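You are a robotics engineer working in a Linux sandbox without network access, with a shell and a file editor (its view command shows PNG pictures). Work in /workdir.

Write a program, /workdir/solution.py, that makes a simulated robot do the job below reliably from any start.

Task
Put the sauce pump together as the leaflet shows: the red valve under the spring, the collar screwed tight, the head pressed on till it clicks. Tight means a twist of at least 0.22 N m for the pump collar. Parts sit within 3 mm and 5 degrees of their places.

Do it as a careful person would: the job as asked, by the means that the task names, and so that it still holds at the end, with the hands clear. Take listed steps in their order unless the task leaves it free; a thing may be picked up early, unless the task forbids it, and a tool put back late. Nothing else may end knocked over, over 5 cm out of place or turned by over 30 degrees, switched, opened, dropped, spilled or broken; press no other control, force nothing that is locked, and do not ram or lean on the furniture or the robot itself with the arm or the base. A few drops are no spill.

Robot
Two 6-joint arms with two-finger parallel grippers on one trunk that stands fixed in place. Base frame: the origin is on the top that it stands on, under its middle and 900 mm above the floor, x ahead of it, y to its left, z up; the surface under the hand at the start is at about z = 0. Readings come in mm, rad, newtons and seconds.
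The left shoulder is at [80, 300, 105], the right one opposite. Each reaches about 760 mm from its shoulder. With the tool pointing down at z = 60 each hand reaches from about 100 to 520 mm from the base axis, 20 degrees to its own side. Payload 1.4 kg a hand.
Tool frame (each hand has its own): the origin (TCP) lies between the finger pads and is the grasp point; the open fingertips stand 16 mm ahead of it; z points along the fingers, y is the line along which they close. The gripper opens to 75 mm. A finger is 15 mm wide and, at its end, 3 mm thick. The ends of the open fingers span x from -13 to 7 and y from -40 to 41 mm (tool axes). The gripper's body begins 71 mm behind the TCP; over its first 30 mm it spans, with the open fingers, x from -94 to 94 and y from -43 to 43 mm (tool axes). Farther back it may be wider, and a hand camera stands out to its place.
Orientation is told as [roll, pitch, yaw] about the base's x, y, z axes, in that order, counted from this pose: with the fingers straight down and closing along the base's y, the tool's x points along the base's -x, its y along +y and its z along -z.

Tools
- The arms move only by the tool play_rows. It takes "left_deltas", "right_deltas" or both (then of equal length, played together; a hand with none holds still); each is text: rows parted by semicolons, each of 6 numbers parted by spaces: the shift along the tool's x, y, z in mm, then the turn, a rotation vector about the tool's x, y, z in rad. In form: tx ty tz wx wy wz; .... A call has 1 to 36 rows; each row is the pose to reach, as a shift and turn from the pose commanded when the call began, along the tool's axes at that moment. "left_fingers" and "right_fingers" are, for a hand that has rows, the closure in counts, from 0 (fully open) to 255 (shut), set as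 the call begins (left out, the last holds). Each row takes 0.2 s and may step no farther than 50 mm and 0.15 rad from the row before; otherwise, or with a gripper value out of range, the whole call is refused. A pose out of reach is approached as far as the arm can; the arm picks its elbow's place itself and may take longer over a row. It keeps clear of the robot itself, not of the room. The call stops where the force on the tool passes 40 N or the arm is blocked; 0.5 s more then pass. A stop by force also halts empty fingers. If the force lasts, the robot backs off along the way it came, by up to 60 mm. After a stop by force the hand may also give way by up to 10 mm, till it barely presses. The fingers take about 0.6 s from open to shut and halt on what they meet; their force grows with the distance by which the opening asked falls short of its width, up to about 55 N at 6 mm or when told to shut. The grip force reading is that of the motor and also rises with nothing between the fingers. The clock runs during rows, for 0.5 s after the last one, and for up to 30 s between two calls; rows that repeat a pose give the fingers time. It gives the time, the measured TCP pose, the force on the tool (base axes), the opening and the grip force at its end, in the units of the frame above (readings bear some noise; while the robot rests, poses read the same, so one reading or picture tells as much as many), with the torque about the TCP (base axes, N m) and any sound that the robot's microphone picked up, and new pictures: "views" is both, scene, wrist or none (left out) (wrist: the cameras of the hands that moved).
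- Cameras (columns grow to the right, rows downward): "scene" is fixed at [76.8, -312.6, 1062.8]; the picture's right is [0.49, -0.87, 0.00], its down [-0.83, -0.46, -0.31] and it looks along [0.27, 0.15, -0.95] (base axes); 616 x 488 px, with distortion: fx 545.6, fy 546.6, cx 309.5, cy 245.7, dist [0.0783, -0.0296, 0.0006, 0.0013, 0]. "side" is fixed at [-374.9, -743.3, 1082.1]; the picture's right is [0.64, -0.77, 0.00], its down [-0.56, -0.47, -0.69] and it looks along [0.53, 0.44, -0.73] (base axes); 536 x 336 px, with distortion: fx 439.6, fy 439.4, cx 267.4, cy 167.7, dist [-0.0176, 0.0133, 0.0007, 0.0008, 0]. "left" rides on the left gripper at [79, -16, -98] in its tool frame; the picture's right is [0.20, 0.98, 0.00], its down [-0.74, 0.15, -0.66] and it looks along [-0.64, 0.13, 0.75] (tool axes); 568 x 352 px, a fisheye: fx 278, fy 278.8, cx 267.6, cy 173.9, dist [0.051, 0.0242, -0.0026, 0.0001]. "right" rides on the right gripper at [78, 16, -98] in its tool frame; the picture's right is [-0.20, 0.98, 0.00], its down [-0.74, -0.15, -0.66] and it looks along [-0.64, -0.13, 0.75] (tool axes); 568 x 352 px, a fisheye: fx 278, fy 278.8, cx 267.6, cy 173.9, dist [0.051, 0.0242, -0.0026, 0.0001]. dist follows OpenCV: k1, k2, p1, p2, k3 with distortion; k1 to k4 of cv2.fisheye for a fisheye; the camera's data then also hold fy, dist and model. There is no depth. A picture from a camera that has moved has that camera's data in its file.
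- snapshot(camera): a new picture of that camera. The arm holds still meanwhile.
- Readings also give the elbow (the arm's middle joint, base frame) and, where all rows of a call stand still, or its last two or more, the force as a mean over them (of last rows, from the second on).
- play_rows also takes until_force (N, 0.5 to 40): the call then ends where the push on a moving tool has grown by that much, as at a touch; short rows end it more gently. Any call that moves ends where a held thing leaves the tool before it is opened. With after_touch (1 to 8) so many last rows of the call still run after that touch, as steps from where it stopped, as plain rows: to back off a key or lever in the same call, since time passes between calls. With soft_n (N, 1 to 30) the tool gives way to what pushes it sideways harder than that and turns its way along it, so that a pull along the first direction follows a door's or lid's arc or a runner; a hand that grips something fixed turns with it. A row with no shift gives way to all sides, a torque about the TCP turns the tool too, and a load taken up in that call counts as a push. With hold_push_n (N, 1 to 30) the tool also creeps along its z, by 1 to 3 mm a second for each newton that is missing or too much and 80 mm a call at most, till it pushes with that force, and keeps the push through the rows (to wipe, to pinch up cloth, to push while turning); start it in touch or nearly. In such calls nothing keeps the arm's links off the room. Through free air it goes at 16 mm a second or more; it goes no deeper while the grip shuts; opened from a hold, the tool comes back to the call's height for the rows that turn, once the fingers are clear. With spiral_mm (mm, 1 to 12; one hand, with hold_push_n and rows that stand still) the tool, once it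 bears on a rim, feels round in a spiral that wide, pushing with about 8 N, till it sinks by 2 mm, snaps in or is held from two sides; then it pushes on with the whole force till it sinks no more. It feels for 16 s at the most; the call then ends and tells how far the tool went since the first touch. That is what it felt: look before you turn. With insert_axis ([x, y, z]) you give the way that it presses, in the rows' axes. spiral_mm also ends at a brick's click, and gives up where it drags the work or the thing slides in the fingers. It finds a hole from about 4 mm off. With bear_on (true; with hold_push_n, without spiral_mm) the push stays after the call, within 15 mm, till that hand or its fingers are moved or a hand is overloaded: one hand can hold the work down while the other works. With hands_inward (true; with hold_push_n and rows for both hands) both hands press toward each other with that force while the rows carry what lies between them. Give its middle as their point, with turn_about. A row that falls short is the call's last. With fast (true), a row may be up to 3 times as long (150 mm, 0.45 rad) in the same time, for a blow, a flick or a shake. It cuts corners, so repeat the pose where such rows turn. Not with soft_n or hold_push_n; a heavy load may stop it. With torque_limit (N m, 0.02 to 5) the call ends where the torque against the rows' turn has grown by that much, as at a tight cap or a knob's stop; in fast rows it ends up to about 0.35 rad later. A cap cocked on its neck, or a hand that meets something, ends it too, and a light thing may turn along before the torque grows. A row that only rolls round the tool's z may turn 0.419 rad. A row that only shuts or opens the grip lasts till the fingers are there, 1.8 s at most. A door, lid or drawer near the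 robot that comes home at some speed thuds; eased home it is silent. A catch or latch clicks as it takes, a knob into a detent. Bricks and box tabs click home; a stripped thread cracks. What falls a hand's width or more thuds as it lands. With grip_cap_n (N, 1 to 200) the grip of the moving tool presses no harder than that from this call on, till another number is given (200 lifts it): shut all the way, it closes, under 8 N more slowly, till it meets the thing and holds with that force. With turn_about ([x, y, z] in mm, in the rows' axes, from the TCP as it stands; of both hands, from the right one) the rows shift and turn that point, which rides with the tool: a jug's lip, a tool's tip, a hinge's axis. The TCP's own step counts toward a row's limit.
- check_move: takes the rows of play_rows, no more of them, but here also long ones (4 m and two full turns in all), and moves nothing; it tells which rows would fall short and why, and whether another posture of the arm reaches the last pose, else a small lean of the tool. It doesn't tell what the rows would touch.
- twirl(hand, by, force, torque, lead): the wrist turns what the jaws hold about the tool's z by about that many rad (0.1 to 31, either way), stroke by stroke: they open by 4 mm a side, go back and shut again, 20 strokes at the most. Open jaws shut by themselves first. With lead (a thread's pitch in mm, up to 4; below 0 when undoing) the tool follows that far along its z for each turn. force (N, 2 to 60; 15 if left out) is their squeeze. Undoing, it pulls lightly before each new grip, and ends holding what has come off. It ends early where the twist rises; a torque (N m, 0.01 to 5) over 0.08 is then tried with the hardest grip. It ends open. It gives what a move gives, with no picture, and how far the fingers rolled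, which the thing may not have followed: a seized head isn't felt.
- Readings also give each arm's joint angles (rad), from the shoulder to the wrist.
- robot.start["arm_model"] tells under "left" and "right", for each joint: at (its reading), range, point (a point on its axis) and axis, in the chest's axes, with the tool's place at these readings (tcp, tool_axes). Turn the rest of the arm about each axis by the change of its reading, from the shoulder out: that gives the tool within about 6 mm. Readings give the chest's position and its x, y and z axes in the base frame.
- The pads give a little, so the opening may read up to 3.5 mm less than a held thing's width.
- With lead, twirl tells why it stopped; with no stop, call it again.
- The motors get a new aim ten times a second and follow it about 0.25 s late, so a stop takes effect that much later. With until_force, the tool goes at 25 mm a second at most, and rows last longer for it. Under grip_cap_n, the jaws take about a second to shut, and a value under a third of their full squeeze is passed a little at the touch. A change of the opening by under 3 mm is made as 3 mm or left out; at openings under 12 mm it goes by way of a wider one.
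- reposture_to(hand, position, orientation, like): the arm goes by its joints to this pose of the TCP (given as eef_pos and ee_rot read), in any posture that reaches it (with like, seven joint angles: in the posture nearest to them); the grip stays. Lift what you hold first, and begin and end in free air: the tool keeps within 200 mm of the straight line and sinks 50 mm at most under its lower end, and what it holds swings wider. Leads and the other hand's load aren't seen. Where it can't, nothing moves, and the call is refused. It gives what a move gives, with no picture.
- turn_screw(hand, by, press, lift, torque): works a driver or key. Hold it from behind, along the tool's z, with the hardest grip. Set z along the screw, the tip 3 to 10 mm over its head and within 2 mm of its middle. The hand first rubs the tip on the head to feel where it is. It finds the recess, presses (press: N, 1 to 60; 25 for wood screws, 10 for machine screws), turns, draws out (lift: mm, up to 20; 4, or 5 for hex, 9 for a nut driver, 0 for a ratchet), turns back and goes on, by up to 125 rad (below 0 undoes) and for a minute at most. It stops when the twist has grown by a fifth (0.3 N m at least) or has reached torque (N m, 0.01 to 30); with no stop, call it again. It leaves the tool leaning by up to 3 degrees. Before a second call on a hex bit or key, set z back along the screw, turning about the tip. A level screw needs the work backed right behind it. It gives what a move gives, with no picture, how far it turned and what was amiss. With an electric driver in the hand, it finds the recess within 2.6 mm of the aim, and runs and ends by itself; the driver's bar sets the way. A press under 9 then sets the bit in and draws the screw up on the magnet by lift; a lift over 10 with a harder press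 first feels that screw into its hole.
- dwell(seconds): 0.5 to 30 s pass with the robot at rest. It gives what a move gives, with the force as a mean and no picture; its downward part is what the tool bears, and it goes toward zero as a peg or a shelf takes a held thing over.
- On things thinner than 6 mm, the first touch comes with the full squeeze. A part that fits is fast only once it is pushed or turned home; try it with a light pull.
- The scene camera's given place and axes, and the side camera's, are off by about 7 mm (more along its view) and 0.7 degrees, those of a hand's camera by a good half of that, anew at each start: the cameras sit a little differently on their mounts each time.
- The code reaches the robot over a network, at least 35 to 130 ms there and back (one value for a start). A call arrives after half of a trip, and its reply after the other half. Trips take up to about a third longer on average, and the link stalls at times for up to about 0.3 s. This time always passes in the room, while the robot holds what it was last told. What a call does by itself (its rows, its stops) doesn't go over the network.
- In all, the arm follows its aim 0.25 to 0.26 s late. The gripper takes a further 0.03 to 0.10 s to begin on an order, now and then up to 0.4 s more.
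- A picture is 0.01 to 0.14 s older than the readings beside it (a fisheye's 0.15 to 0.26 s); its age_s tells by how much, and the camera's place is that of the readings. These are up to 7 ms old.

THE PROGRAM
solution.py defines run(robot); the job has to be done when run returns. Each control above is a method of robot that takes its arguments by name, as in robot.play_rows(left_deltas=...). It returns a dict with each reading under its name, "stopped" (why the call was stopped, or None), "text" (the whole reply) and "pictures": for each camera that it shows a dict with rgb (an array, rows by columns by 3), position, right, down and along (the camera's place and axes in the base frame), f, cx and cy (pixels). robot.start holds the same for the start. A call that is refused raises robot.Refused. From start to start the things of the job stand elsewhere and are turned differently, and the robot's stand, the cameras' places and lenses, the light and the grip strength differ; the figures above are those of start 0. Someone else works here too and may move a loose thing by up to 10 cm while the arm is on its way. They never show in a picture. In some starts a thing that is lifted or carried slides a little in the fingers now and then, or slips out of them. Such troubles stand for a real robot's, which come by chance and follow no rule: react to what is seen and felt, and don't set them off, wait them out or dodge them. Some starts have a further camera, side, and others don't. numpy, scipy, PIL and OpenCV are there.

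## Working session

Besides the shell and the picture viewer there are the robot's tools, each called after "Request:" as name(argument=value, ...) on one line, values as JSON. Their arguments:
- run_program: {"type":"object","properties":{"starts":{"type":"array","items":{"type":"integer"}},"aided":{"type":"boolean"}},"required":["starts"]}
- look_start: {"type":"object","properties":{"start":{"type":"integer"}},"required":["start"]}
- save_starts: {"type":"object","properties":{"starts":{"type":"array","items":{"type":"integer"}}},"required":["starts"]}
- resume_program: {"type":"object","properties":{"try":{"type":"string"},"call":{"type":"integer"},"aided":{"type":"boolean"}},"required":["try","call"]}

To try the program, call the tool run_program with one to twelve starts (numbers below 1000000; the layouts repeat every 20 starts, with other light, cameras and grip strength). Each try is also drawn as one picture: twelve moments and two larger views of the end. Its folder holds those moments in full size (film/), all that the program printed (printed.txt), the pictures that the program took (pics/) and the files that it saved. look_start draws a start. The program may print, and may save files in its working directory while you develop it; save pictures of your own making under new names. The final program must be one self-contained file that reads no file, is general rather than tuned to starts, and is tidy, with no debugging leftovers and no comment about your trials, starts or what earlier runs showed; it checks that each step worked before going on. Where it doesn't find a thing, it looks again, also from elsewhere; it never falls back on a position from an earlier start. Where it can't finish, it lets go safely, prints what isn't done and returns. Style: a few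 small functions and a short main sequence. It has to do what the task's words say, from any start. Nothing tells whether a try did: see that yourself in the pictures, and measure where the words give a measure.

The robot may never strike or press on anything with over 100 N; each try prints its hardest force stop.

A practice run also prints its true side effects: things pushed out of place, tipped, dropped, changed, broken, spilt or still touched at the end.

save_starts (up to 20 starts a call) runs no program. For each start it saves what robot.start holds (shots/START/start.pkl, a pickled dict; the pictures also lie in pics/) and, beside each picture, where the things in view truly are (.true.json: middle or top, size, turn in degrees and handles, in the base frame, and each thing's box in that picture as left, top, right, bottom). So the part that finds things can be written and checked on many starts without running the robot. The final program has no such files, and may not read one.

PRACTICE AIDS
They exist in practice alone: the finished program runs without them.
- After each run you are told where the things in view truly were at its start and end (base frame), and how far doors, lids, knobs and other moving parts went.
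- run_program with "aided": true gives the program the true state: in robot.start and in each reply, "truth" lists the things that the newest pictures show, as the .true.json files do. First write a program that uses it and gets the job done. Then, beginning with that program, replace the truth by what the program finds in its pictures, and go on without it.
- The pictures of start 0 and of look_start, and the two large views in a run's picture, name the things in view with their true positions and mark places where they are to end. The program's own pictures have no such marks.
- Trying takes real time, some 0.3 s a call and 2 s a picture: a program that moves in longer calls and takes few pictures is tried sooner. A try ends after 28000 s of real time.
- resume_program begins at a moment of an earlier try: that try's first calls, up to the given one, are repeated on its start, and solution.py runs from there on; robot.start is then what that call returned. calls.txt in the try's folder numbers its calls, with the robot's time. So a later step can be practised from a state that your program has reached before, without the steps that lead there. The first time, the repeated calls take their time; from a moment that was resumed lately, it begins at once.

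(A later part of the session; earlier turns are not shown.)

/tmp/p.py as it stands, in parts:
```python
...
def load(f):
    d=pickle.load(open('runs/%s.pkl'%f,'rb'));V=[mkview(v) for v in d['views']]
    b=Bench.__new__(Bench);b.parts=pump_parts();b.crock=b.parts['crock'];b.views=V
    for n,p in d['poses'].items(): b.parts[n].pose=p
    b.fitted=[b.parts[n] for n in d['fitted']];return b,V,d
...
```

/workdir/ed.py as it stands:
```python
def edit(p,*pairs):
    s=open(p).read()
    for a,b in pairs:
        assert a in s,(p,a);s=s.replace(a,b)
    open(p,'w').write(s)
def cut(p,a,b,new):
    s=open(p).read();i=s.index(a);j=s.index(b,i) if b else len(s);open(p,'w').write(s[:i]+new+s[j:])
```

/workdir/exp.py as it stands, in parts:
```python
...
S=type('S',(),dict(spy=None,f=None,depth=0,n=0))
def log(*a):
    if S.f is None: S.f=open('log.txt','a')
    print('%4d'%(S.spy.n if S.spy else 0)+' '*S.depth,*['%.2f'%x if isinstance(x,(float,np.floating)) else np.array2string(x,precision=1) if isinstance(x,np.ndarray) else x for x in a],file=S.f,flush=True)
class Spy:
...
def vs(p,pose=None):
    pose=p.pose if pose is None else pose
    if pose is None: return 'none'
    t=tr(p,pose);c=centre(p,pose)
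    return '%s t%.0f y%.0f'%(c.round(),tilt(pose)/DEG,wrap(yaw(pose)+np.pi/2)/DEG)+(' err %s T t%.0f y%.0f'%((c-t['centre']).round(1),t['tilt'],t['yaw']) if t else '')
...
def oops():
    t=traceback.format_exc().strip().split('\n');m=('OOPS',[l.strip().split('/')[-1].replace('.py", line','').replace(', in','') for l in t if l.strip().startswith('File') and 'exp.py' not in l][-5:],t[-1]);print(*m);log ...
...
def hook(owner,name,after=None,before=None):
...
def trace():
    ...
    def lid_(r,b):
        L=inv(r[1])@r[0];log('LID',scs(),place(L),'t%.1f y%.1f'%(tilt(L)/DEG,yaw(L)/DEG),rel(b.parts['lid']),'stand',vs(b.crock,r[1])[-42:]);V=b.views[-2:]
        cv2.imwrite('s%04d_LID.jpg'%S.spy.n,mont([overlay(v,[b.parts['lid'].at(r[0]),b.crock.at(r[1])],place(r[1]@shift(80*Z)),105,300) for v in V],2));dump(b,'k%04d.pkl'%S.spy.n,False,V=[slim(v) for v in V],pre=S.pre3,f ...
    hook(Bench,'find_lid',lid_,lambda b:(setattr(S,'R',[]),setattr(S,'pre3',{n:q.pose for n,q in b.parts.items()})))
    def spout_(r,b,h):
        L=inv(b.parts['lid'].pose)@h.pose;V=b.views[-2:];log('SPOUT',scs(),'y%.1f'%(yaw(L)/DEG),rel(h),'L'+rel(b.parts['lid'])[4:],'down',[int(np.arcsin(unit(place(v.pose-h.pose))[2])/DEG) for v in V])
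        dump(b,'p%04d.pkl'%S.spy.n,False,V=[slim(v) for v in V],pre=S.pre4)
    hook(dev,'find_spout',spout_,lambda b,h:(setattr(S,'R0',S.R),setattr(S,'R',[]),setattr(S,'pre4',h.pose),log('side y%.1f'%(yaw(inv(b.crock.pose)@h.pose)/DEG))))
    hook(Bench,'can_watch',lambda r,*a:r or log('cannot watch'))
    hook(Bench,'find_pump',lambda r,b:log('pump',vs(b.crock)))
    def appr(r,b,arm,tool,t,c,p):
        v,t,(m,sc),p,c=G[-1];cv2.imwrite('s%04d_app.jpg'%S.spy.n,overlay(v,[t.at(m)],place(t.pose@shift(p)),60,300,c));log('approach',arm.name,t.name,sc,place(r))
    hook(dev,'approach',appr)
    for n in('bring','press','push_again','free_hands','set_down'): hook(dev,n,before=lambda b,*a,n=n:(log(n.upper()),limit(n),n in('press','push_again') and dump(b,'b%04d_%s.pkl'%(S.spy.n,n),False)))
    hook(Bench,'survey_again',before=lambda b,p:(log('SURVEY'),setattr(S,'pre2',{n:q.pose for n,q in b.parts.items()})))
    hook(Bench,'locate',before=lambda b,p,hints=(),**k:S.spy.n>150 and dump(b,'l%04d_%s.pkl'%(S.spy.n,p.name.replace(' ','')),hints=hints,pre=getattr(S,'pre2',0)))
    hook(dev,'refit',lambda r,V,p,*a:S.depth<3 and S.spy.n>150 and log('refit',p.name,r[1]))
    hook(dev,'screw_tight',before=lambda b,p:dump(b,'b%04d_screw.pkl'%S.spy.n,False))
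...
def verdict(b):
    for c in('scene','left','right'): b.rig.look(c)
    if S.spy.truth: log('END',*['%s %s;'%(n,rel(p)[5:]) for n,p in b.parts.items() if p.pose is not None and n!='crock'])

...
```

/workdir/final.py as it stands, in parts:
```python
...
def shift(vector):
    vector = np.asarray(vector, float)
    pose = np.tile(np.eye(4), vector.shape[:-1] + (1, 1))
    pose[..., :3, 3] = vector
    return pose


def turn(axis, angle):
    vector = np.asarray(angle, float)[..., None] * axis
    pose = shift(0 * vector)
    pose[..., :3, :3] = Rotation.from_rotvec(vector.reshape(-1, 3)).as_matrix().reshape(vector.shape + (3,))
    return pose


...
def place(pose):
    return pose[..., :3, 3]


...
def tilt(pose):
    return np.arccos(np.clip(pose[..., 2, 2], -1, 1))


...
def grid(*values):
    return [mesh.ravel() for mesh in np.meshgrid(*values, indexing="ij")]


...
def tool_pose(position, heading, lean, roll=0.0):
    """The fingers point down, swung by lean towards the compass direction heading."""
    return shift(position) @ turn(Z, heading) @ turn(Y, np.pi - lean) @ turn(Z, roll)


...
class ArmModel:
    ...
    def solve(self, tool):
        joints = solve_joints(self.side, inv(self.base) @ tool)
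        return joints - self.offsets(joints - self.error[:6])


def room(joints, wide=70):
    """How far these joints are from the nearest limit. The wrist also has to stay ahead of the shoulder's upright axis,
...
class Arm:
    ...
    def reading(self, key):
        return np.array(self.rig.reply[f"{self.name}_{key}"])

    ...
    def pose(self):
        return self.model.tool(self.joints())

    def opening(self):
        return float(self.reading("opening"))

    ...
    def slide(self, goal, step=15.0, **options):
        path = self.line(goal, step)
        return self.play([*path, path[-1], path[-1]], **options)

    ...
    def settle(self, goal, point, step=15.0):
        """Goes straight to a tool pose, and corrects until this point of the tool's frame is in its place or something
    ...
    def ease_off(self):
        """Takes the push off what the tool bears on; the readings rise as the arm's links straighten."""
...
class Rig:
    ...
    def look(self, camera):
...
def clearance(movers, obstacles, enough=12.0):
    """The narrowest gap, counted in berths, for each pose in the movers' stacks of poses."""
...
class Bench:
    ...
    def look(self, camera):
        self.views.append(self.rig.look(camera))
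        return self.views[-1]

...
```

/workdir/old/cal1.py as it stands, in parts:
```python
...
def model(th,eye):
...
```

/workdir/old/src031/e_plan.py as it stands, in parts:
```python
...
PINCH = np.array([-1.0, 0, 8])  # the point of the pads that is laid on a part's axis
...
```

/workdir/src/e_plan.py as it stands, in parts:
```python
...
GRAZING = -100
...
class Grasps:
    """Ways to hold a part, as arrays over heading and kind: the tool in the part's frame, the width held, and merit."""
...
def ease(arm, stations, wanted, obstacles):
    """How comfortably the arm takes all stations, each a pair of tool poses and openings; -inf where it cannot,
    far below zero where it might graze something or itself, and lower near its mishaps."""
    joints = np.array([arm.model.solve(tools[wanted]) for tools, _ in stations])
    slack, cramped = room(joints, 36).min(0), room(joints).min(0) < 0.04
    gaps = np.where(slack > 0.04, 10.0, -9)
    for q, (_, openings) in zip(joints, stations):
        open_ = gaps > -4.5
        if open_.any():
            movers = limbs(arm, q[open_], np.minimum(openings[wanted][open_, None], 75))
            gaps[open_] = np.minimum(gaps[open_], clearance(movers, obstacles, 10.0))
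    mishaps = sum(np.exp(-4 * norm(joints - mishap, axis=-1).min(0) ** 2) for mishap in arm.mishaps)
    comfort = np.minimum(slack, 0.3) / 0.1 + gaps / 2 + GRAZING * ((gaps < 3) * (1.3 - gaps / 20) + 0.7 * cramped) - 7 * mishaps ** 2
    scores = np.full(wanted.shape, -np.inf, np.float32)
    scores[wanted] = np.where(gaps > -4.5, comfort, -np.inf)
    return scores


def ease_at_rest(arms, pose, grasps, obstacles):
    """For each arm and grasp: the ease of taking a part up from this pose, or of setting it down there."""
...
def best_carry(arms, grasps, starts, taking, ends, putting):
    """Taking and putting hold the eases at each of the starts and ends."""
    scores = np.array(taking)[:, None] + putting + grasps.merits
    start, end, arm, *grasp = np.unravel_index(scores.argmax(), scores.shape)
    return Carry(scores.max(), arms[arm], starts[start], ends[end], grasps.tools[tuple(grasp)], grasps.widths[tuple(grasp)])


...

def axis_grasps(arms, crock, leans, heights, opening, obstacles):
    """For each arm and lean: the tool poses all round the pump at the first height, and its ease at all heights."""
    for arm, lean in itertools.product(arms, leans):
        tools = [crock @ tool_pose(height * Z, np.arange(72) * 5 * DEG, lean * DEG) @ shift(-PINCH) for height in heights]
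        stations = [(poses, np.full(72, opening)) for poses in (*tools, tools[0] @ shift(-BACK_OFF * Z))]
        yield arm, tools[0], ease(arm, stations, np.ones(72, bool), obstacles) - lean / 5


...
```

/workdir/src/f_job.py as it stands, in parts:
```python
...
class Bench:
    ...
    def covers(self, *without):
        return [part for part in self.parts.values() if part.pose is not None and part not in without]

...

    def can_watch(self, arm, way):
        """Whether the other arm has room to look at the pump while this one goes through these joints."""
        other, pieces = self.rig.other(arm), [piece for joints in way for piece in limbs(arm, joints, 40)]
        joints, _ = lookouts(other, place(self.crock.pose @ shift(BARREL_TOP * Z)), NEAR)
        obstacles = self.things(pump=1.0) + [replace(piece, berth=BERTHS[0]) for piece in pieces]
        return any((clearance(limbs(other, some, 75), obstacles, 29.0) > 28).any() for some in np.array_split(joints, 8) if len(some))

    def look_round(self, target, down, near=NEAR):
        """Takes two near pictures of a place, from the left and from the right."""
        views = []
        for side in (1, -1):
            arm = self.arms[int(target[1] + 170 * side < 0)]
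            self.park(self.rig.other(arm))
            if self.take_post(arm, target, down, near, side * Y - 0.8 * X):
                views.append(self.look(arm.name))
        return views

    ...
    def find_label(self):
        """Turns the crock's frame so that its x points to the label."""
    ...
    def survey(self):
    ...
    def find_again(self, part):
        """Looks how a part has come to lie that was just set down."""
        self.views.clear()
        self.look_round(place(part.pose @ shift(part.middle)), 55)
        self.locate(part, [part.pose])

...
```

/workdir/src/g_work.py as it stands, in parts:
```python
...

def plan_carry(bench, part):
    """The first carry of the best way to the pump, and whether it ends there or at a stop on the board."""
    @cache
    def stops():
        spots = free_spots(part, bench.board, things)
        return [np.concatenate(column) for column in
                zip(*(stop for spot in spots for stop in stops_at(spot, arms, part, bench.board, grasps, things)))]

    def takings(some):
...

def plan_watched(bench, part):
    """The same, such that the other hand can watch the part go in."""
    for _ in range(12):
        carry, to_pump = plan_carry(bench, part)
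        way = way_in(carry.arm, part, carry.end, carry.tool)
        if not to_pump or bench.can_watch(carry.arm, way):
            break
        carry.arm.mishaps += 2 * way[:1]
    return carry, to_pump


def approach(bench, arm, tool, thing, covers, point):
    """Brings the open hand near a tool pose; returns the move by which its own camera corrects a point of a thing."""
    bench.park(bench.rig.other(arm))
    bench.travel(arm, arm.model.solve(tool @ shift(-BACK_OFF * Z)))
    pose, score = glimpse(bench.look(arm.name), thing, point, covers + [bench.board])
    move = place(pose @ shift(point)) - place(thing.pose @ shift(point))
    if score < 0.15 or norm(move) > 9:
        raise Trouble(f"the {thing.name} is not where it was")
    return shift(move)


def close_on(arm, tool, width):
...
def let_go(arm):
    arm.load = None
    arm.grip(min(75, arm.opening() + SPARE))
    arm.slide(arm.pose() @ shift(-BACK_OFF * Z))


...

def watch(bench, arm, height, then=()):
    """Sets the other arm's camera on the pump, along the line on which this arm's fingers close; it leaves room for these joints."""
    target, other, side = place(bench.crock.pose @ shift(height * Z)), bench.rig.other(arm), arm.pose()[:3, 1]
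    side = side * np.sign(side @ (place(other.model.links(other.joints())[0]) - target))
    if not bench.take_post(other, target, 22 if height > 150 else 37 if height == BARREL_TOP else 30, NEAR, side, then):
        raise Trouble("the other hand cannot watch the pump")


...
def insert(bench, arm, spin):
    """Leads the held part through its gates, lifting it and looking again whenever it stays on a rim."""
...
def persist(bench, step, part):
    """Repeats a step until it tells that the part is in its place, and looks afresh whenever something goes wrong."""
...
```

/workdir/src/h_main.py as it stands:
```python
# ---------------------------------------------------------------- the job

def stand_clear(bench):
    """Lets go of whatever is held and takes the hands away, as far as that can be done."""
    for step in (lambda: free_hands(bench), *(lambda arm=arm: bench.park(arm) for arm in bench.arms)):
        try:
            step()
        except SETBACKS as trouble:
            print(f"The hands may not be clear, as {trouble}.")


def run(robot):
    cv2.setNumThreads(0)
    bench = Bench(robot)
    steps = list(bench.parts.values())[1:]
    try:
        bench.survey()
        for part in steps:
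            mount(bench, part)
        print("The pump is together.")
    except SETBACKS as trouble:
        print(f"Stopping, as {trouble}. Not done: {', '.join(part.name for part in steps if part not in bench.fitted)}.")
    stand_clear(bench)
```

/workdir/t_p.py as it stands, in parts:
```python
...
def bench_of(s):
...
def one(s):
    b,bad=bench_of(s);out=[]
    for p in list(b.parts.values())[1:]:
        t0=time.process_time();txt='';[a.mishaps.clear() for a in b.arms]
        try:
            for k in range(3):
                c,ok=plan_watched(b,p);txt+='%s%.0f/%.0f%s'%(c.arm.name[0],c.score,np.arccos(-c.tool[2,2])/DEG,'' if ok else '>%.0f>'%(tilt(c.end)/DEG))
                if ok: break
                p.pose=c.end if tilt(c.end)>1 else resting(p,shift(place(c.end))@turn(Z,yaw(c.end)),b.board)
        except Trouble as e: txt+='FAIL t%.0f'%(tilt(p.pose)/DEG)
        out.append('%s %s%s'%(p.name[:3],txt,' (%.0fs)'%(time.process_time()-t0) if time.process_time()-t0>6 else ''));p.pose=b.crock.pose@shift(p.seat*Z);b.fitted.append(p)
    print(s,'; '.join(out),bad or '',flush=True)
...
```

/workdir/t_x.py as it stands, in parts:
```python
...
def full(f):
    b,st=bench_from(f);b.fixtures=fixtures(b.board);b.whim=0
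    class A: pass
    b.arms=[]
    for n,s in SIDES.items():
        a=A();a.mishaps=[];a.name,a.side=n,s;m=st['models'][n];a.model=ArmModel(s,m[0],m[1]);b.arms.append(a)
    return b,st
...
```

```bash
cd /workdir && cat > p1.py <<'EOF'
from ed import *
edit('src/e_plan.py',('''def axis_grasps(''','''def cramped(crock):
    """Whether the crock, in these poses, is so near an arm's foot that the hands cannot get round it."""
    return norm(abs(place(crock)[..., :2]) - [60, 300], axis=-1) < 195


def firm_place(crock, board, things):
    """A pose near by to which the crock can be slid, well on the board and with room all round; None if there is none."""
    level = shift(place(crock.pose) * [1, 1, 0] + BOARD_TOP * Z) @ turn(Z, yaw(crock.pose))
    moves = np.transpose(grid(np.arange(-120, 121, 8), np.arange(-120, 121, 8), [0]))
    inside = (board.solids[0].corners.max(0) - abs(place(inv(board.pose) @ shift(moves) @ level)))[:, :2].min(1)
    things = [thing for thing in things if thing.name not in ("top", "board")]
    gaps = np.array([clearance([crock.at(shift(share * moves) @ level)], things, 40.0) for share in (0.33, 0.67, 1)])
    possible = (inside > 32) & (gaps.min(0) > 10) & ~cramped(shift(moves) @ level)
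    scores = np.where(possible, gaps[-1] + np.minimum(inside, 46) - norm(moves, axis=1) / 10, -np.inf)
    return shift(moves[scores.argmax()]) @ level if possible.any() else None


def wall_grasps():
    """Ways to hold the crock by the middle of a wall."""
    side, heading, lean = grid(np.arange(4) * 90 * DEG, [-90 * DEG, 90 * DEG], np.arange(5, 46, 5) * DEG)
    tools = turn(Z, side) @ tool_pose([53, 0, 87], heading, lean) @ shift(-PINCH)
    return Grasps(tools[None], np.full((1, len(tools)), 5.75), np.zeros((1, len(tools))))


def axis_grasps('''),
('''    slack, cramped = room(joints, 36).min(0), room(joints).min(0) < 0.04''','''    slack, folded = room(joints, 36).min(0), room(joints).min(0) < 0.04'''),
('0.7 * cramped) -','0.7 * folded) -'))
cut('src/g_work.py','def plan_watched(','def approach(','')
edit('src/g_work.py',('plan_watched(bench, part)','plan_carry(bench, part)'),
('''def watch(bench''','''def stand_firm(bench, crock):
    """Slides the crock onto a free part of the board if it hangs over the rim or is cramped; tells whether it is left to stand."""
    if tilt(crock.pose) < 4 * DEG and not cramped(crock.pose):
        return True
    things, grasps = bench.things(crock), wall_grasps()
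    goal = firm_place(crock, bench.board, things)
    if goal is None:
        return True
    taking, putting = (ease_at_rest(bench.arms, pose, grasps, things) for pose in (crock.pose, goal))
    carry = best_carry(bench.arms, grasps, [crock.pose], [taking], [goal], putting[None])
    if carry.score < GRAZING / 2:
        return True
    arm, tool = carry.arm, carry.tool
    close_on(arm, approach(bench, arm, crock.pose @ tool, crock, bench.covers(crock), place(tool)) @ crock.pose @ tool, carry.width)
    arm.slide(shift(6 * Z) @ goal @ tool, 4)
    arm.settle(goal @ tool, PINCH)
    arm.ease_off()
    crock.pose = arm.pose() @ inv(tool)
    let_go(arm)
    bench.find_again(crock)
    bench.find_label()
    return False


def watch(bench'''))
cut('src/f_job.py','    def can_watch(','    def look_round(','')
edit('src/h_main.py',('''        bench.survey()
''','''        bench.survey()
        persist(bench, stand_firm, bench.crock)
'''))
edit('t_p.py',('plan_watched(b,p)','plan_carry(b,p)'))
EOF
python p1.py && cat > v.py <<'EOF'
from t_p import *
import t_p
b,bad=bench_of(32)
t0=time.time()
things=b.things(b.crock);goal=firm_place(b.crock,b.board,things);print(place(goal),time.time()-t0)
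print('gap',[(t.name,round(clearance([b.crock.at(goal[None])],[t],80.)[0])) for t in things])
g=wall_grasps()
ta,pu=(ease_at_rest(b.arms,p,g,things) for p in (b.crock.pose,goal))
print(np.round(ta+pu).reshape(2,8,9))
c=best_carry(b.arms,g,[b.crock.pose],[ta],[goal],pu[None]);print(c.score,c.arm.name,place(b.crock.pose@c.tool),(b.crock.pose@c.tool)[:3,:3],c.arm.model.solve(b.crock.pose@c.tool))
b.crock.pose=goal
t_p.bench_of=lambda s:(b,bad)
t_p.one(32)
EOF
python v.py
```

```text
[ 245.28 -123.92   12.  ] 1.577390432357788
gap [('top', 45), ('board', 3), ('behind', 80), ('sockets', 80), ('feet', 80), ('lid', 80), ('barrel', 28), ('valve', 80), ('spring', 80), ('plunger', 80), ('collar', 25), ('first ring', 37), ('second ring', 80), ('head', 80)]
[[[ -inf  -inf  -inf  -inf  -inf  -inf  -inf  -inf  -inf]
  [ -inf  -inf  -inf  -inf  -inf  -inf  -inf  -inf  -inf]
  [ -inf  -inf  -inf  -inf  -inf  -inf  -inf  -inf  -inf]
  [ -inf  -inf  -inf  -inf -142. -125. -106.   11.   12.]
  [ -inf  -inf  -inf  -inf  -inf  -inf  -inf  -inf  -inf]
  [ -inf  -inf  -inf  -inf  -inf  -inf  -inf  -inf  -inf]
  [ -inf  -inf  -inf  -inf  -inf  -inf   15.   12. -118.]
  [ -inf  -inf  -inf  -inf  -inf  -inf  -inf  -inf  -inf]]

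 [[  12.   13.   13.   14.   14.   13.   12.  -inf  -inf]
  [ -inf  -inf  -inf  -inf  -inf  -inf  -inf  -inf  -inf]
  [ -inf  -inf  -inf  -inf  -inf  -inf  -inf  -inf  -inf]
  [ -inf  -inf  -inf  -inf  -inf  -inf  -inf  -inf  -inf]
  [ -inf  -inf  -inf  -inf  -inf  -inf  -inf  -inf  -inf]
  [ -inf  -inf  -inf  -inf  -inf  -inf  -inf  -inf  -inf]
  [ -inf  -inf  -inf  -inf  -inf  -inf  -inf  -inf  -inf]
  [  12.   13.   14.   15.   15.   14.   13.   13.  -inf]]]
14.988777160644531 right [ 233.81 -213.39  116.93] [[-0.05 -0.98  0.19]
 [-0.93  0.11  0.34]
 [-0.35 -0.16 -0.92]] [ 0.43 -0.54  2.27  1.08  1.32 -1.  ]
32 lid r18/25; bar r15/25; val l14/35; spr r23/75>90>l13/55 (10s); plu r18/35; col l13/45; fir r13/45; sec r17/35; hea r15/35 
```

```bash
cd /workdir && for s in 220 236 239 222; do echo == $s; awk '/MOUNT head/{f=1} f' runs/049_start$s/log.txt | grep -v "arrive\|watch\|END\|closed\|approach\|LID" | tail -n +3 | cut -c1-190; done
```

```text
== 220
 657   plan head False right score 36.54 lean 15 h 14 end t0 [ 178. -397.   24.] t0 y-146 err [-2.7 -2.8 -0.3] T t0 y-146
 669   SET_DOWN
 681    lower f5 left 2.5 maxF 21 [-1.9 -4.9 12.3] off [-1.6 -0.3]
 691     find head [([262.0, -343.0], 0.34)]
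 691   located head [ 268. -320.   28.] t5 y164 err [-4.6  2.6  3.8] T t0 y162
 691  BRING
 691   plan head True right score 15.23 lean 35 h 14 end t1 [ 268. -320.   28.] t5 y164 err [-4.6  2.6  3.8] T t0 y162
 707    sight plunger 0.44/0.45 at [-1.8 -1.  16.9] t6.3 y0.1 dp [-0.4 -0.5  2.9] dt [-1.8 -0.5  0.4] TRUE [  1.  -1. 211.] t7 dy-3 tt1.1 [  1.  -1. 102.] t1 dy103
 711    sight plunger 0.43/0.46 at [2.1 1.4 3.7] t1.5 y-0.1 dp [0.1 0.1 0.2] dt [-0.2 -1.3  0.1] TRUE [  1.   2. 200.] t1 dy-3 tt1.1 [  1.  -1. 102.] t1 dy104
 715    sight plunger 0.44/0.45 at [-1.7 -2.7  2.4] t1.2 y0.2 dp [-0.  -0.1 -0. ] dt [-0.6  1.8  0.5] TRUE [  1.  -3. 199.] t2 dy-3 tt1.1 [  1.  -1. 102.] t1 dy104
 718    sight plunger 0.44/0.46 at [-0.1  0.1  4.6] t1.2 y1.1 dp [-0.1 -0.1  0.1] dt [-0.1 -0.2  0.1] TRUE [ -0.  -0. 201.] t1 dy-2 tt1.2 [  1.  -1. 102.] t1 dy104
 728     lower f15 left 4.3 maxF 15 [ 0.8  0.9 -1.1] off [2.7 0.4]
 730     sight plunger 0.45/0.49 at [ 1.2  0.2 -4.5] t2.3 y0.3 dp [0.2 0.1 0. ] dt [ 2.  -0.5 -0.2] TRUE [  1.   2. 193.] t1 dy-3 tt1.2 [  2.   1. 102.] t1 dy103
 730    ENTER True
 736     HEARD ['heard: snap'] {'heard': 'snap'}
 738   lower f28 left 3.8 maxF 14 [-1.7 -0.5  1.5] off [1.6 0.7]
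 742   sight plunger 0.37/0.50 at [ 1.5 -0.1 -7.6] t2.4 y-0.3 dp [0.  0.  0.1] dt [ 1.1  0.6 -1.1] TRUE [  2.   2. 190.] t1 dy-3 tt1.7 [  1.   1. 102.] t1 dy103
 746   sight plunger 0.40/0.49 at [-0.6  0.4 -7.6] t0.6 y-0.1 dp [ 0.3  0.2 -0.3] dt [0.4 0.5 0.7] TRUE [  1.   1. 189.] t1 dy-3 tt1.8 [  1.   0. 102.] t1 dy103
 752    side y-3.5
 763    SPOUT 0.61/0.68 y-3.3 TRUE [  0.  -0. 189.] t1 dy-3 L [ 0.  0. 94.] t0 dy0 down [81, 61]
 763   INSPECT 0.61/0.68 [ -0.7  -0.6 189.4] t1.4 y-3.3 TRUE [  0.  -0. 189.] t1 dy-3 L [ 0.  0. 94.] t0 dy0 crock   65.] t1 y142 err [1.5 0.9 3.2] T t0 y142
 763  PUSH_AGAIN
 779   lower f7 left 8.9 maxF 8 [-1.9  0.1  1.6] off [2.3 2.7]
 785   sight plunger 0.56/0.52 at [ 0.5  0.4 -7.8] t3.8 y1.1 dp [-0.9  0.1  2.3] dt [ 0.6  1.1 -1.2] TRUE [  1.   1. 190.] t4 dy1 tt2.0 [  1.   1. 102.] t0 dy107
 789   sight plunger 0.51/0.49 at [-0.7  0.3 -7.9] t2.3 y-0.3 dp [-0.2  0.2 -0.1] dt [0.7 0.3 1.1] TRUE [  1.   0. 189.] t1 dy-1 tt2.3 [  1.   0. 102.] t1 dy106
 793   sight plunger 0.49/0.50 at [ 0.1  0.2 -8. ] t0.5 y-0.3 dp [-0.3 -0.2  0.2] dt [-0.3  0.1 -0.8] TRUE [  2.   1. 189.] t2 dy-1 tt2.4 [  1.   1. 102.] t1 dy106
 799    side y-1.9
 810    SPOUT 0.63/0.70 y-1.5 TRUE [ -0.   0. 189.] t3 dy-1 L [ 0.  0. 94.] t0 dy0 down [81, 61]
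 810   INSPECT 0.63/0.70 [ -0.1  -0.8 189.3] t3.4 y-1.5 TRUE [ -0.   0. 189.] t3 dy-1 L [ 0.  0. 94.] t0 dy0 crock   64.] t1 y142 err [1.8 1.  2.3] T t0 y142
 810  PUSH_AGAIN
 830   lower f7 left 12.0 maxF 9 [-0.5  0.5 -0.9] off [-1.  -2.3]
 834   sight plunger 0.42/0.54 at [-1.6  1.  -7.5] t2.6 y-0.3 dp [-0.4  0.2  2.2] dt [-0.4 -2.8  1.9] TRUE [  1.  -0. 188.] t2 dy1 tt2.1 [  0.   0. 102.] t0 dy107
 839   sight plunger 0.40/0.53 at [-0.5 -0.1 -6.7] t2.0 y0.1 dp [-0.1  0.1 -0.3] dt [ 1.   0.  -0.9] TRUE [  3.  -0. 190.] t1 dy1 tt2.7 [  1.   0. 104.] t2 dy107
 843   sight plunger 0.40/0.53 at [ 0.   0.9 -7.5] t0.7 y0.1 dp [ 0.1 -0.3 -0.2] dt [ 1.1 -0.4  0.6] TRUE [  2.   1. 189.] t2 dy1 tt2.8 [  1.   1. 102.] t1 dy107
 845     TROUBLE the right arm has no free way
 845     TROUBLE the right arm has no free way
 849    side y2.4
 859    SPOUT 0.63/0.68 y-0.1 TRUE [  0.   0. 189.] t3 dy0 L [ 0.  0. 94.] t0 dy0 down [82, 61]
 859   INSPECT 0.63/0.68 [ -0.1  -0.6 189. ] t2.7 y-0.1 TRUE [  0.   0. 189.] t3 dy0 L [ 0.  0. 94.] t0 dy0 crock 6.] t1 y142 err [ 1.9 -0.5  4.3] T t0 y142
 868 DONE t 1567
 871  FREE_HANDS
== 236
 801   plan head False right score 38.19 lean 35 h 14 end t0 [ 479. -499.   15.] t22 y81 err [-3.3  0.7 -1.8] T t18 y80
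 813   SET_DOWN
 824    lower f5 left 8.1 maxF 13 [1.1 2.4 8.2] off [-0.1 -0.3]
 833     find head [([305.0, -481.0], 0.37)]
 833   located head [ 288. -497.   29.] t5 y-46 err [-2.3  0.5  4.7] T t0 y-46
 833  BRING
 833   plan head True right score 17.27 lean 35 h 14 end t0 [ 288. -497.   29.] t5 y-46 err [-2.3  0.5  4.7] T t0 y-46
 848    sight plunger 0.44/0.44 at [-0.8  0.1 14.8] t3.3 y-0.0 dp [3.3 2.2 0.1] dt [0.  1.6 1.1] TRUE [ -0.   1. 210.] t4 dy1 tt0.8 [  0.   1. 102.] t1 dy-78
 852    sight plunger 0.40/0.46 at [ 0.5 -0.1  4.3] t1.0 y-0.1 dp [ 0.8  0.2 -0.6] dt [ 0.6  0.  -0.4] TRUE [ -1.   1. 201.] t0 dy1 tt1.2 [  0.   1. 102.] t1 dy-78
 865     lower f15 left 3.5 maxF 16 [-3.  -1.  -0.6] off [ 5.1 -0. ]
 867     sight plunger 0.39/0.45 at [-2.3  1.2 -4.7] t2.9 y-0.6 dp [ 0.1 -0.3  0.1] dt [ 1.8 -1.4 -0.7] TRUE [  3.   1. 190.] t3 dy0 tt1.9 [  2.   1. 102.] t3 dy-78
 867    ENTER True
 871     HEARD ['heard: snap'] {'heard': 'snap'}
 873   lower f28 left 13.3 maxF 17 [-4.8 -0.5  4.6] off [2.4 1.8]
 877   sight plunger 0.36/0.39 at [-3.5  1.6 -8.5] t2.1 y-0.1 dp [ 0.1 -0.3 -0.1] dt [1.3 1.3 0.8] TRUE [  6.   2. 188.] t2 dy1 tt2.6 [  2.   1. 102.] t5 dy-77
 883   sight plunger 0.35/0.45 at [-1.8  0.9 -8.3] t0.4 y0.4 dp [ 0.1 -0.1  0. ] dt [-2.6  0.4 -0.7] TRUE [  3.   1. 188.] t2 dy1 tt2.5 [  1.   1. 102.] t2 dy-77
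 889    side y0.2
 901    SPOUT 0.61/0.62 y0.8 TRUE [ -0.  -0. 187.] t4 dy1 L [ 0.  0. 94.] t0 dy1 down [61, 66]
 901   INSPECT 0.61/0.62 [ -1.4   0.9 189.8] t2.0 y0.8 TRUE [ -0.  -0. 187.] t4 dy1 L [ 0.  0. 94.] t0 dy1 crock   64.] t0 y-53 err [3.6 0.4 1.7] T t0 y-53
 909 DONE t 1686
 912  FREE_HANDS
== 239
 715   plan head True right score 14.67 lean 35 h 14 end t2 [287. -92.  26.] t0 y74 err [-0.6 -0.9  1.9] T t0 y74
 733    sight plunger 0.46/0.42 at [-1.2 -1.4 16.4] t2.8 y0.7 dp [-0.2 -0.2  0.9] dt [-2.1  1.7  0.4] TRUE [ -0.   0. 213.] t1 dy1 tt0.3 [ -2.   1. 102.] t1 dy59
 737    sight plunger 0.41/0.43 at [ 1.5 -2.9  6. ] t1.6 y-0.9 dp [0.4 0.4 0.3] dt [-2.3  0.7 -0.4] TRUE [  0.   2. 204.] t3 dy-1 tt0.6 [ -2.   1. 102.] t1 dy59
 741    sight plunger 0.42/0.43 at [-1.2  1.6  4.4] t0.6 y0.4 dp [ 0.  -0.2 -0.1] dt [ 1.1 -0.1  0.1] TRUE [ -4.   0. 202.] t1 dy1 tt1.0 [ -2.   1. 102.] t1 dy59
 744    sight plunger 0.41/0.46 at [-1.8 -0.   4.1] t1.0 y0.1 dp [ 0.  -0.2  0.1] dt [-0.5  0.2 -0.1] TRUE [ -2.   0. 201.] t1 dy1 tt1.3 [ -2.   1. 102.] t1 dy59
 747    sight plunger 0.44/0.45 at [-1.3 -0.4  4. ] t1.6 y0.1 dp [ 0.  -0.5  0.1] dt [-0.4 -0.  -0.2] TRUE [ -2.   1. 201.] t1 dy1 tt1.4 [ -2.   1. 102.] t1 dy59
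 756     lower f15 left 5.8 maxF 15 [-0.1 -2.8 -5.7] off [1.3 1.3]
 757     wiggle (2.5,) [ 0.6 -0.6 -0.5] [-0.5 -1.6  0.9]
 764       HEARD ['heard: snap'] {'heard': 'snap'}
 766     lower f15 left 2.6 maxF 17 [-2.4 -2.2 -3.9] off [ 3.5 -0.6]
 768     sight plunger 0.43/0.48 at [ 0.4 -0.9 -7.3] t0.1 y-0.2 dp [-0.2 -0.4  0.2] dt [4.7 0.9 1. ] TRUE [  2.   3. 191.] t2 dy1 tt1.5 [  1.   2. 102.] t2 dy59
 768    ENTER True
 775   lower f7 left 14.1 maxF 12 [-1.3 -2.4 -2.8] off [ 1.3 -0.7]
 779   sight plunger 0.41/0.45 at [ 0.5 -1.3 -6.5] t2.2 y-0.5 dp [ 0.6  0.3 -0. ] dt [1.2 0.  0. ] TRUE [  2.   4. 192.] t3 dy0 tt2.0 [  1.   2. 104.] t3 dy59
 783   sight plunger 0.40/0.46 at [ 0.3 -0.8 -5.8] t1.0 y0.3 dp [ 0.1  0.2 -0.2] dt [-1.3  0.6 -0.2] TRUE [  3.   3. 192.] t1 dy1 tt2.5 [  1.   2. 104.] t3 dy59
 789    side y1.7
 802    SPOUT 0.54/0.60 y0.1 TRUE [  0.   1. 190.] t3 dy0 L [ 0.  1. 94.] t0 dy0 down [67, 55]
 802   INSPECT 0.54/0.60 [  1.    0.9 189. ] t0.3 y0.1 TRUE [  0.   1. 190.] t3 dy0 L [ 0.  1. 94.] t0 dy0 crock   65.] t2 y159 err [1.2 2.5 3.2] T t0 y159
 816 DONE t 1353
 819  FREE_HANDS
== 222
 760   plan head True right score 12.62 lean 25 h 14 end t0 [413.  -4.  25.] t0 y-141 err [-1.8 -0.4  0.6] T t0 y-142
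 779    sight plunger 0.49/0.43 at [-1.2 -0.  16.1] t2.2 y1.5 dp [-0.1  0.   1. ] dt [-2.9 -0.2 -0.7] TRUE [ -3.   1. 215.] t1 dy2 tt1.1 [ -2.   1. 102.] t3 dy-120
 783    sight plunger 0.42/0.43 at [-0.1  1.8  5.7] t0.5 y-0.8 dp [0.  0.2 0.3] dt [-1.2  0.7 -0.1] TRUE [ -2.  -0. 204.] t3 dy-1 tt1.5 [ -2.   1. 102.] t3 dy-120
 786    sight plunger 0.43/0.43 at [ 0.3 -0.1  3.9] t0.4 y-0.5 dp [0.1 0.1 0. ] dt [0.4 0.1 0. ] TRUE [ -5.  -0. 201.] t3 dy0 tt1.7 [ -2.   1. 102.] t2 dy-120
 795     lower f15 left 3.4 maxF 15 [-0.7 -2.3 -4.9] off [3.5 1.4]
 797     sight plunger 0.40/0.44 at [-2.1  1.1 -5.7] t1.2 y-1.0 dp [ 0.1 -0.2  0. ] dt [2.3 1.  0.2] TRUE [ -3.   3. 191.] t3 dy0 tt1.4 [ -1.   2. 102.] t2 dy-120
 797    ENTER True
 801     HEARD ['heard: snap'] {'heard': 'snap'}
 803   lower f28 left 11.9 maxF 19 [-1.1 -1.5 -2.4] off [0.8 0.2]
 808   sight plunger 0.41/0.48 at [-1.8  0.7 -7.8] t1.1 y0.7 dp [-0.1 -0.   0.2] dt [ 0.7  0.  -0.8] TRUE [ -1.   2. 189.] t3 dy1 tt1.3 [ -1.   1. 102.] t2 dy-119
 814    side y0.5
 827    SPOUT 0.54/0.67 y0.8 TRUE [ -1.  -1. 187.] t3 dy1 L [-1. -1. 94.] t0 dy0 down [67, 74]
 827   INSPECT 0.54/0.67 [ -1.2   0.6 188. ] t2.3 y0.8 TRUE [ -1.  -1. 187.] t3 dy1 L [-1. -1. 94.] t0 dy0 crock 5.] t0 y-18 err [ 3.  -0.6  3.2] T t0 y-18
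 841 DONE t 1557
 844  FREE_HANDS
```

```bash
cd /workdir && for f in runs/04[5-9]_*/log.txt; do grep -h " END" $f | tail -1 | grep -o "plunger [^;]*;\|head [^;]*;" | tr '\n' ' ' | grep " 1[89][0-9]\.\] t" | sed "s#^#${f:5:13} #"; done; python - <<'EOF'
import pickle,glob
st=pickle.load(open(sorted(glob.glob('/workdir/runs/049_start236/p0*.pkl'))[-1],'rb'))
print(st['truth']['pump head'])
EOF
```

```text
045_start143/ plunger [  0.   1. 102.] t0 dy-108; head [ -0.   0. 188.] t3 dy5; 
045_start144/ plunger [ -1.   0. 102.] t0 dy-25; head [ -1.  -0. 188.] t1 dy-1; 
045_start147/ plunger [  0.   0. 104.] t3 dy-15; head [  0.  -3. 190.] t2 dy0; 
045_start156/ plunger [  1.   1. 102.] t1 dy-75; head [  1.   2. 196.] t5 dy0; 
046_start161/ plunger [  1.   1. 102.] t0 dy-30; head [  1.   1. 187.] t2 dy0; 
046_start162/ plunger [  1.   0. 102.] t0 dy-119; head [  1.  -0. 188.] t1 dy-7; 
046_start174/ plunger [  0.   1. 102.] t0 dy42; head [ -0.   1. 189.] t1 dy0; 
046_start175/ plunger [  0.   0. 102.] t0 dy-16; head [ -0.   0. 188.] t3 dy1; 
046_start178/ plunger [ -1.  -1. 102.] t0 dy-158; head [ -0.  -1. 188.] t2 dy-1; 
047_start183/ plunger [  0.   0. 102.] t0 dy-104; head [  0.  -0. 188.] t1 dy1; 
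047_start186/ plunger [  1.   0. 102.] t0 dy-134; head [  1.   0. 189.] t2 dy0; 
047_start187/ plunger [ -1.   0. 102.] t0 dy-48; head [ -1.   0. 189.] t1 dy0; 
047_start188/ plunger [  1.  -1. 102.] t0 dy61; head [  1.  -0. 189.] t3 dy2; 
047_start190/ plunger [  0.   1. 102.] t0 dy-78; head [ -0.   1. 187.] t3 dy-1; 
047_start193/ plunger [  1.   0. 102.] t0 dy-43; head [  1.   0. 188.] t1 dy0; 
047_start196/ plunger [  0.   0. 102.] t0 dy-86; head [  0.   0. 189.] t2 dy0; 
048_start201/ plunger [  1.  -1. 102.] t0 dy-30; head [ -0.  -0. 187.] t2 dy-1; 
048_start204/ plunger [  0.   0. 102.] t0 dy-19; head [ -1.  -1. 188.] t2 dy0; 
048_start205/ plunger [  1.   0. 102.] t0 dy140; head [  0.  -1. 190.] t2 dy9; 
048_start209/ plunger [  0.   0. 102.] t0 dy137; head [ -0.   0. 190.] t2 dy6; 
048_start211/ plunger [  0.   0. 102.] t0 dy-179; head [ -1.  -0. 190.] t3 dy3; 
048_start214/ plunger [  0.  -1. 102.] t1 dy58; head [ -0.  -1. 189.] t3 dy1; 
048_start217/ plunger [  0.   0. 102.] t0 dy30; head [  0.  -0. 188.] t2 dy0; 
049_start220/ plunger [  1.   0. 102.] t0 dy106; head [  0.   0. 189.] t3 dy0; 
049_start222/ plunger [  0.   0. 102.] t0 dy-119; head [ -1.  -1. 187.] t3 dy1; 
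049_start223/ plunger [  0.   1. 102.] t0 dy-121; head [ -0.   1. 188.] t1 dy0; 
049_start228/ plunger [  0.   0. 102.] t0 dy61; head [  1.  -0. 189.] t2 dy0; 
049_start230/ plunger [  0.   0. 102.] t0 dy-77; head [ -0.  -1. 188.] t3 dy0; 
049_start233/ plunger [  1.   0. 102.] t0 dy-45; head [  1.  -0. 188.] t2 dy2; 
049_start235/ plunger [  0.   1. 102.] t0 dy-32; head [ -0.   0. 188.] t2 dy0; 
049_start236/ plunger [  0.   1. 102.] t0 dy-77; head [ -0.  -0. 187.] t4 dy1; 
049_start239/ plunger [  0.   1. 102.] t0 dy59; head [  0.   1. 190.] t3 dy0; 
{'name': 'pump head', 'centre': [296.0, -251.0, 211.0], 'size': [34.0, 82.0, 24.0], 'yaw': -52.0, 'tilt': 4, 'foot_top_z': [196.0, 226.0]}
```

```bash
cd /workdir && cat > p1.py <<'EOF'
from ed import *
edit('exp.py',("    hook(Bench,'can_watch',lambda r,*a:r or log('cannot watch'))\n","""    hook(dev,'firm_place',lambda r,*a:log('firm place',None if r is None else place(r)))
    hook(dev,'stand_firm',lambda r,b,c:log('FIRM',r,vs(c)))
"""))
EOF
python p1.py && cat > solution.py <<'EOF'
import sys;sys.path.insert(0,'/workdir')
from exp import *
def run(robot):
    spy=Spy(robot);trace();S.until=900;S.most=3
    hook(Bench,'__init__',lambda r,b,*a:setattr(S,'bench',b))
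    def stop(*a): raise KeyboardInterrupt('enough')
    hook(dev,'mount',before=stop)
    def mv(r,arm,*a,**k):
        if getattr(S,'on',0):
            v=S.bench.rig.look(arm.name);cv2.imwrite('m%04d.jpg'%S.spy.n,S.bench.rig.look('scene').picture['rgb'][200:420,260:520,::-1]);t=S.spy.truth['sauce crock']
            log('play',arm.at(PINCH),'aim',arm.at(PINCH,arm.aim),'F',arm.reading('ft_force'),'T',arm.reading('torque').round(2).tolist(),arm.opening(),t['centre'],t['tilt'],t['yaw'])
    hook(Arm,'play',mv)
    hook(dev,'close_on',before=lambda *a:setattr(S,'on',1))
    hook(dev,'let_go',lambda *a:setattr(S,'on',0))
    try: dev.run(spy)
    except BaseException: oops()
    verdict(S.bench)
EOF
```

```text
(no output)
```

Request:
run_program(starts=[252,272,292], aided=true)

```text
start 252: the program ran to its end; ended at 520 s after 266 calls; force stops 3, the hardest at 53 N; side effects: none; picture: runs/050_start252/film.png
truly, at the start (base frame, mm): sauce crock middle [191.0, -205.0, 60.0], turned 85.0 degrees; crock lid middle [275.0, 108.0, 25.0], turned -22.0 degrees; pump barrel middle [321.0, -33.0, 60.0], turned 81.0 degrees; foot valve middle [496.0, 134.0, 8.0], turned -56.0 degrees; return spring middle [500.0, -31.0, 9.0], turned -96.0 degrees; pump plunger middle [410.0, -195.0, 60.0], turned -90.0 degrees; portion ring middle [302.0, -232.0, 18.0], turned 13.0 degrees; portion ring middle [313.0, -284.0, 18.0], turned 144.0 degrees; pump collar middle [353.0, -96.0, 25.0], turned 11.0 degrees; pump head middle [444.0, -321.0, 24.0], turned 34.0 degrees; roasted bean jar middle [410.0, 300.0, 50.0], turned -90.0 degrees; cup of grounds middle [370.0, 430.0, 33.0], turned -90.0 degrees; print key middle [593.0, -210.0, 79.0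], slid to -0.0 (shut 0.0, open 3.0); probe thermometer middle [249.0, 393.0, 9.0], turned -100.0 degrees; sauce pump leaflet middle [636.0, 173.0, 133.0], turned -83.0 degrees; pump drying board middle [335.0, -70.0, 14.0], turned -90.0 degrees
truly, at the end (base frame, mm): sauce crock middle [226.0, -150.0, 62.0], turned 70.0 degrees; crock lid middle [276.0, 109.0, 25.0], turned -22.0 degrees; pump barrel middle [322.0, -32.0, 60.0], turned 81.0 degrees; foot valve middle [496.0, 134.0, 8.0], turned -56.0 degrees; return spring middle [500.0, -31.0, 9.0], turned -96.0 degrees; pump plunger middle [411.0, -194.0, 60.0], turned -90.0 degrees; portion ring middle [303.0, -231.0, 18.0], turned 13.0 degrees; portion ring middle [314.0, -283.0, 18.0], turned 144.0 degrees; pump collar middle [354.0, -95.0, 25.0], turned 11.0 degrees; pump head middle [444.0, -320.0, 24.0], turned 34.0 degrees; teal t-shirt middle [98.0, 684.0, 32.0], its own corners (two of the hem, then the upper outer ends) [[19.0, 679.0, 1.0], [91.0, 689.0, 1.0], [148.0, 586.0, 1.0], [43.0, 761.0, 1.0]], the middle of its top edge [182.0, 662.0, 5.0], 20% lying open; pump drying board middle [336.0, -69.0, 14.0], turned -90.0 degrees; bench brush middle [250.0, 620.0, 7.0], turned -82.0 degrees; probe thermometer middle [249.0, 393.0, 9.0], turned -100.0 degrees; cup of grounds middle [370.0, 430.0, 33.0], turned -90.0 degrees; print key middle [593.0, -210.0, 79.0], slid to -0.0 (shut 0.0, open 3.0)
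truly, parts that move: print key slides from 0 (shut) to 3 (open) mm: -0 at the start, -0 to -0 on the way, -0 at the end; label printer cover turns from 0 (shut) to 95 (open) degrees: -0 at the start, -0 to -0 on the way, -0 at the end; sealer jaw turns from -24 (shut) to 0 (open) degrees: -24 at the start, -24 to -24 on the way, -24 at the end; grinder crank turns from 0 (shut) to 360 (open) degrees: -0 at the start, -0 to -0 on the way, -0 at the end
OOPS ['File "solution 15 run', 'h_main 20 run', 'File "solution 6 stop'] KeyboardInterrupt: enough

start 272: the program ran to its end; ended at 429 s after 221 calls; force stops 2, the hardest at 52 N; side effects: none; picture: runs/050_start272/film.png
truly, at the start (base frame, mm): sauce crock middle [191.0, -205.0, 60.0], turned 85.0 degrees; crock lid middle [275.0, 108.0, 25.0], turned -22.0 degrees; pump barrel middle [321.0, -33.0, 60.0], turned 81.0 degrees; foot valve middle [496.0, 134.0, 8.0], turned -56.0 degrees; return spring middle [500.0, -31.0, 9.0], turned -96.0 degrees; pump plunger middle [410.0, -195.0, 60.0], turned -90.0 degrees; portion ring middle [302.0, -232.0, 18.0], turned 13.0 degrees; portion ring middle [313.0, -284.0, 18.0], turned 144.0 degrees; pump collar middle [353.0, -96.0, 25.0], turned 11.0 degrees; pump head middle [444.0, -321.0, 24.0], turned 34.0 degrees; roasted bean jar middle [410.0, 300.0, 50.0], turned -90.0 degrees; cup of grounds middle [370.0, 430.0, 33.0], turned -90.0 degrees; print key middle [593.0, -210.0, 79.0], slid to -0.0 (shut 0.0, open 3.0); probe thermometer middle [249.0, 393.0, 9.0], turned -100.0 degrees; sauce pump leaflet middle [636.0, 173.0, 133.0], turned -83.0 degrees; pump drying board middle [335.0, -70.0, 14.0], turned -90.0 degrees
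truly, at the end (base frame, mm): sauce crock middle [242.0, -133.0, 62.0], turned 88.0 degrees; crock lid middle [275.0, 109.0, 25.0], turned -22.0 degrees; pump barrel middle [321.0, -32.0, 60.0], turned 81.0 degrees; foot valve middle [496.0, 134.0, 8.0], turned -56.0 degrees; return spring middle [500.0, -31.0, 9.0], turned -96.0 degrees; pump plunger middle [410.0, -194.0, 60.0], turned -90.0 degrees; portion ring middle [302.0, -231.0, 18.0], turned 13.0 degrees; portion ring middle [313.0, -283.0, 18.0], turned 144.0 degrees; pump collar middle [353.0, -95.0, 25.0], turned 11.0 degrees; pump head middle [444.0, -320.0, 24.0], turned 34.0 degrees; pump drying board middle [335.0, -69.0, 14.0], turned -90.0 degrees; teal t-shirt middle [98.0, 684.0, 32.0], its own corners (two of the hem, then the upper outer ends) [[19.0, 679.0, 1.0], [91.0, 689.0, 1.0], [148.0, 586.0, 1.0], [43.0, 761.0, 1.0]], the middle of its top edge [182.0, 662.0, 5.0], 20% lying open; bench brush middle [250.0, 620.0, 7.0], turned -82.0 degrees; probe thermometer middle [249.0, 393.0, 9.0], turned -100.0 degrees; print key middle [593.0, -210.0, 79.0], slid to -0.0 (shut 0.0, open 3.0); cup of grounds middle [370.0, 430.0, 33.0], turned -90.0 degrees
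truly, parts that move: print key slides from 0 (shut) to 3 (open) mm: -0 at the start, -0 to -0 on the way, -0 at the end; label printer cover turns from 0 (shut) to 95 (open) degrees: -0 at the start, -0 to -0 on the way, -0 at the end; sealer jaw turns from -24 (shut) to 0 (open) degrees: -24 at the start, -24 to -24 on the way, -24 at the end; grinder crank turns from 0 (shut) to 360 (open) degrees: -0 at the start, -0 to -0 on the way, -0 at the end
OOPS ['File "solution 15 run', 'h_main 20 run', 'File "solution 6 stop'] KeyboardInterrupt: enough

start 292: the program ran to its end; ended at 336 s after 181 calls; force stops 1, the hardest at 50 N; side effects: none; picture: runs/050_start292/film.png
truly, at the start (base frame, mm): sauce crock middle [191.0, -205.0, 60.0], turned 85.0 degrees; crock lid middle [275.0, 108.0, 25.0], turned -22.0 degrees; pump barrel middle [321.0, -33.0, 60.0], turned 81.0 degrees; foot valve middle [496.0, 134.0, 8.0], turned -56.0 degrees; return spring middle [500.0, -31.0, 9.0], turned -96.0 degrees; pump plunger middle [410.0, -195.0, 60.0], turned -90.0 degrees; portion ring middle [302.0, -232.0, 18.0], turned 13.0 degrees; portion ring middle [313.0, -284.0, 18.0], turned 144.0 degrees; pump collar middle [353.0, -96.0, 25.0], turned 11.0 degrees; pump head middle [444.0, -321.0, 24.0], turned 34.0 degrees; roasted bean jar middle [410.0, 300.0, 50.0], turned -90.0 degrees; cup of grounds middle [370.0, 430.0, 33.0], turned -90.0 degrees; print key middle [593.0, -210.0, 79.0], slid to -0.0 (shut 0.0, open 3.0); probe thermometer middle [249.0, 393.0, 9.0], turned -100.0 degrees; sauce pump leaflet middle [636.0, 173.0, 133.0], turned -83.0 degrees; pump drying board middle [335.0, -70.0, 14.0], turned -90.0 degrees
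truly, at the end (base frame, mm): sauce crock middle [244.0, -139.0, 62.0], turned 88.0 degrees; crock lid middle [275.0, 108.0, 25.0], turned -22.0 degrees; pump barrel middle [321.0, -33.0, 60.0], turned 81.0 degrees; foot valve middle [496.0, 134.0, 8.0], turned -56.0 degrees; return spring middle [500.0, -31.0, 9.0], turned -96.0 degrees; pump plunger middle [410.0, -195.0, 60.0], turned -90.0 degrees; portion ring middle [302.0, -232.0, 18.0], turned 13.0 degrees; portion ring middle [313.0, -284.0, 18.0], turned 144.0 degrees; pump collar middle [353.0, -96.0, 25.0], turned 11.0 degrees; pump head middle [444.0, -320.0, 24.0], turned 34.0 degrees; pump drying board middle [335.0, -70.0, 14.0], turned -90.0 degrees; teal t-shirt middle [98.0, 684.0, 32.0], its own corners (two of the hem, then the upper outer ends) [[19.0, 679.0, 1.0], [91.0, 689.0, 1.0], [148.0, 586.0, 1.0], [43.0, 761.0, 1.0]], the middle of its top edge [182.0, 662.0, 5.0], 20% lying open; bench brush middle [250.0, 620.0, 7.0], turned -82.0 degrees; probe thermometer middle [249.0, 393.0, 9.0], turned -100.0 degrees; print key middle [593.0, -210.0, 79.0], slid to -0.0 (shut 0.0, open 3.0); cup of grounds middle [370.0, 430.0, 33.0], turned -90.0 degrees
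truly, parts that move: print key slides from 0 (shut) to 3 (open) mm: -0 at the start, -0 to -0 on the way, -0 at the end; label printer cover turns from 0 (shut) to 95 (open) degrees: -0 at the start, -0 to -0 on the way, -0 at the end; sealer jaw turns from -24 (shut) to 0 (open) degrees: -24 at the start, -24 to -24 on the way, -24 at the end; grinder crank turns from 0 (shut) to 360 (open) degrees: -0 at the start, -0 to -0 on the way, -0 at the end
OOPS ['File "solution 15 run', 'h_main 20 run', 'File "solution 6 stop'] KeyboardInterrupt: enough
```

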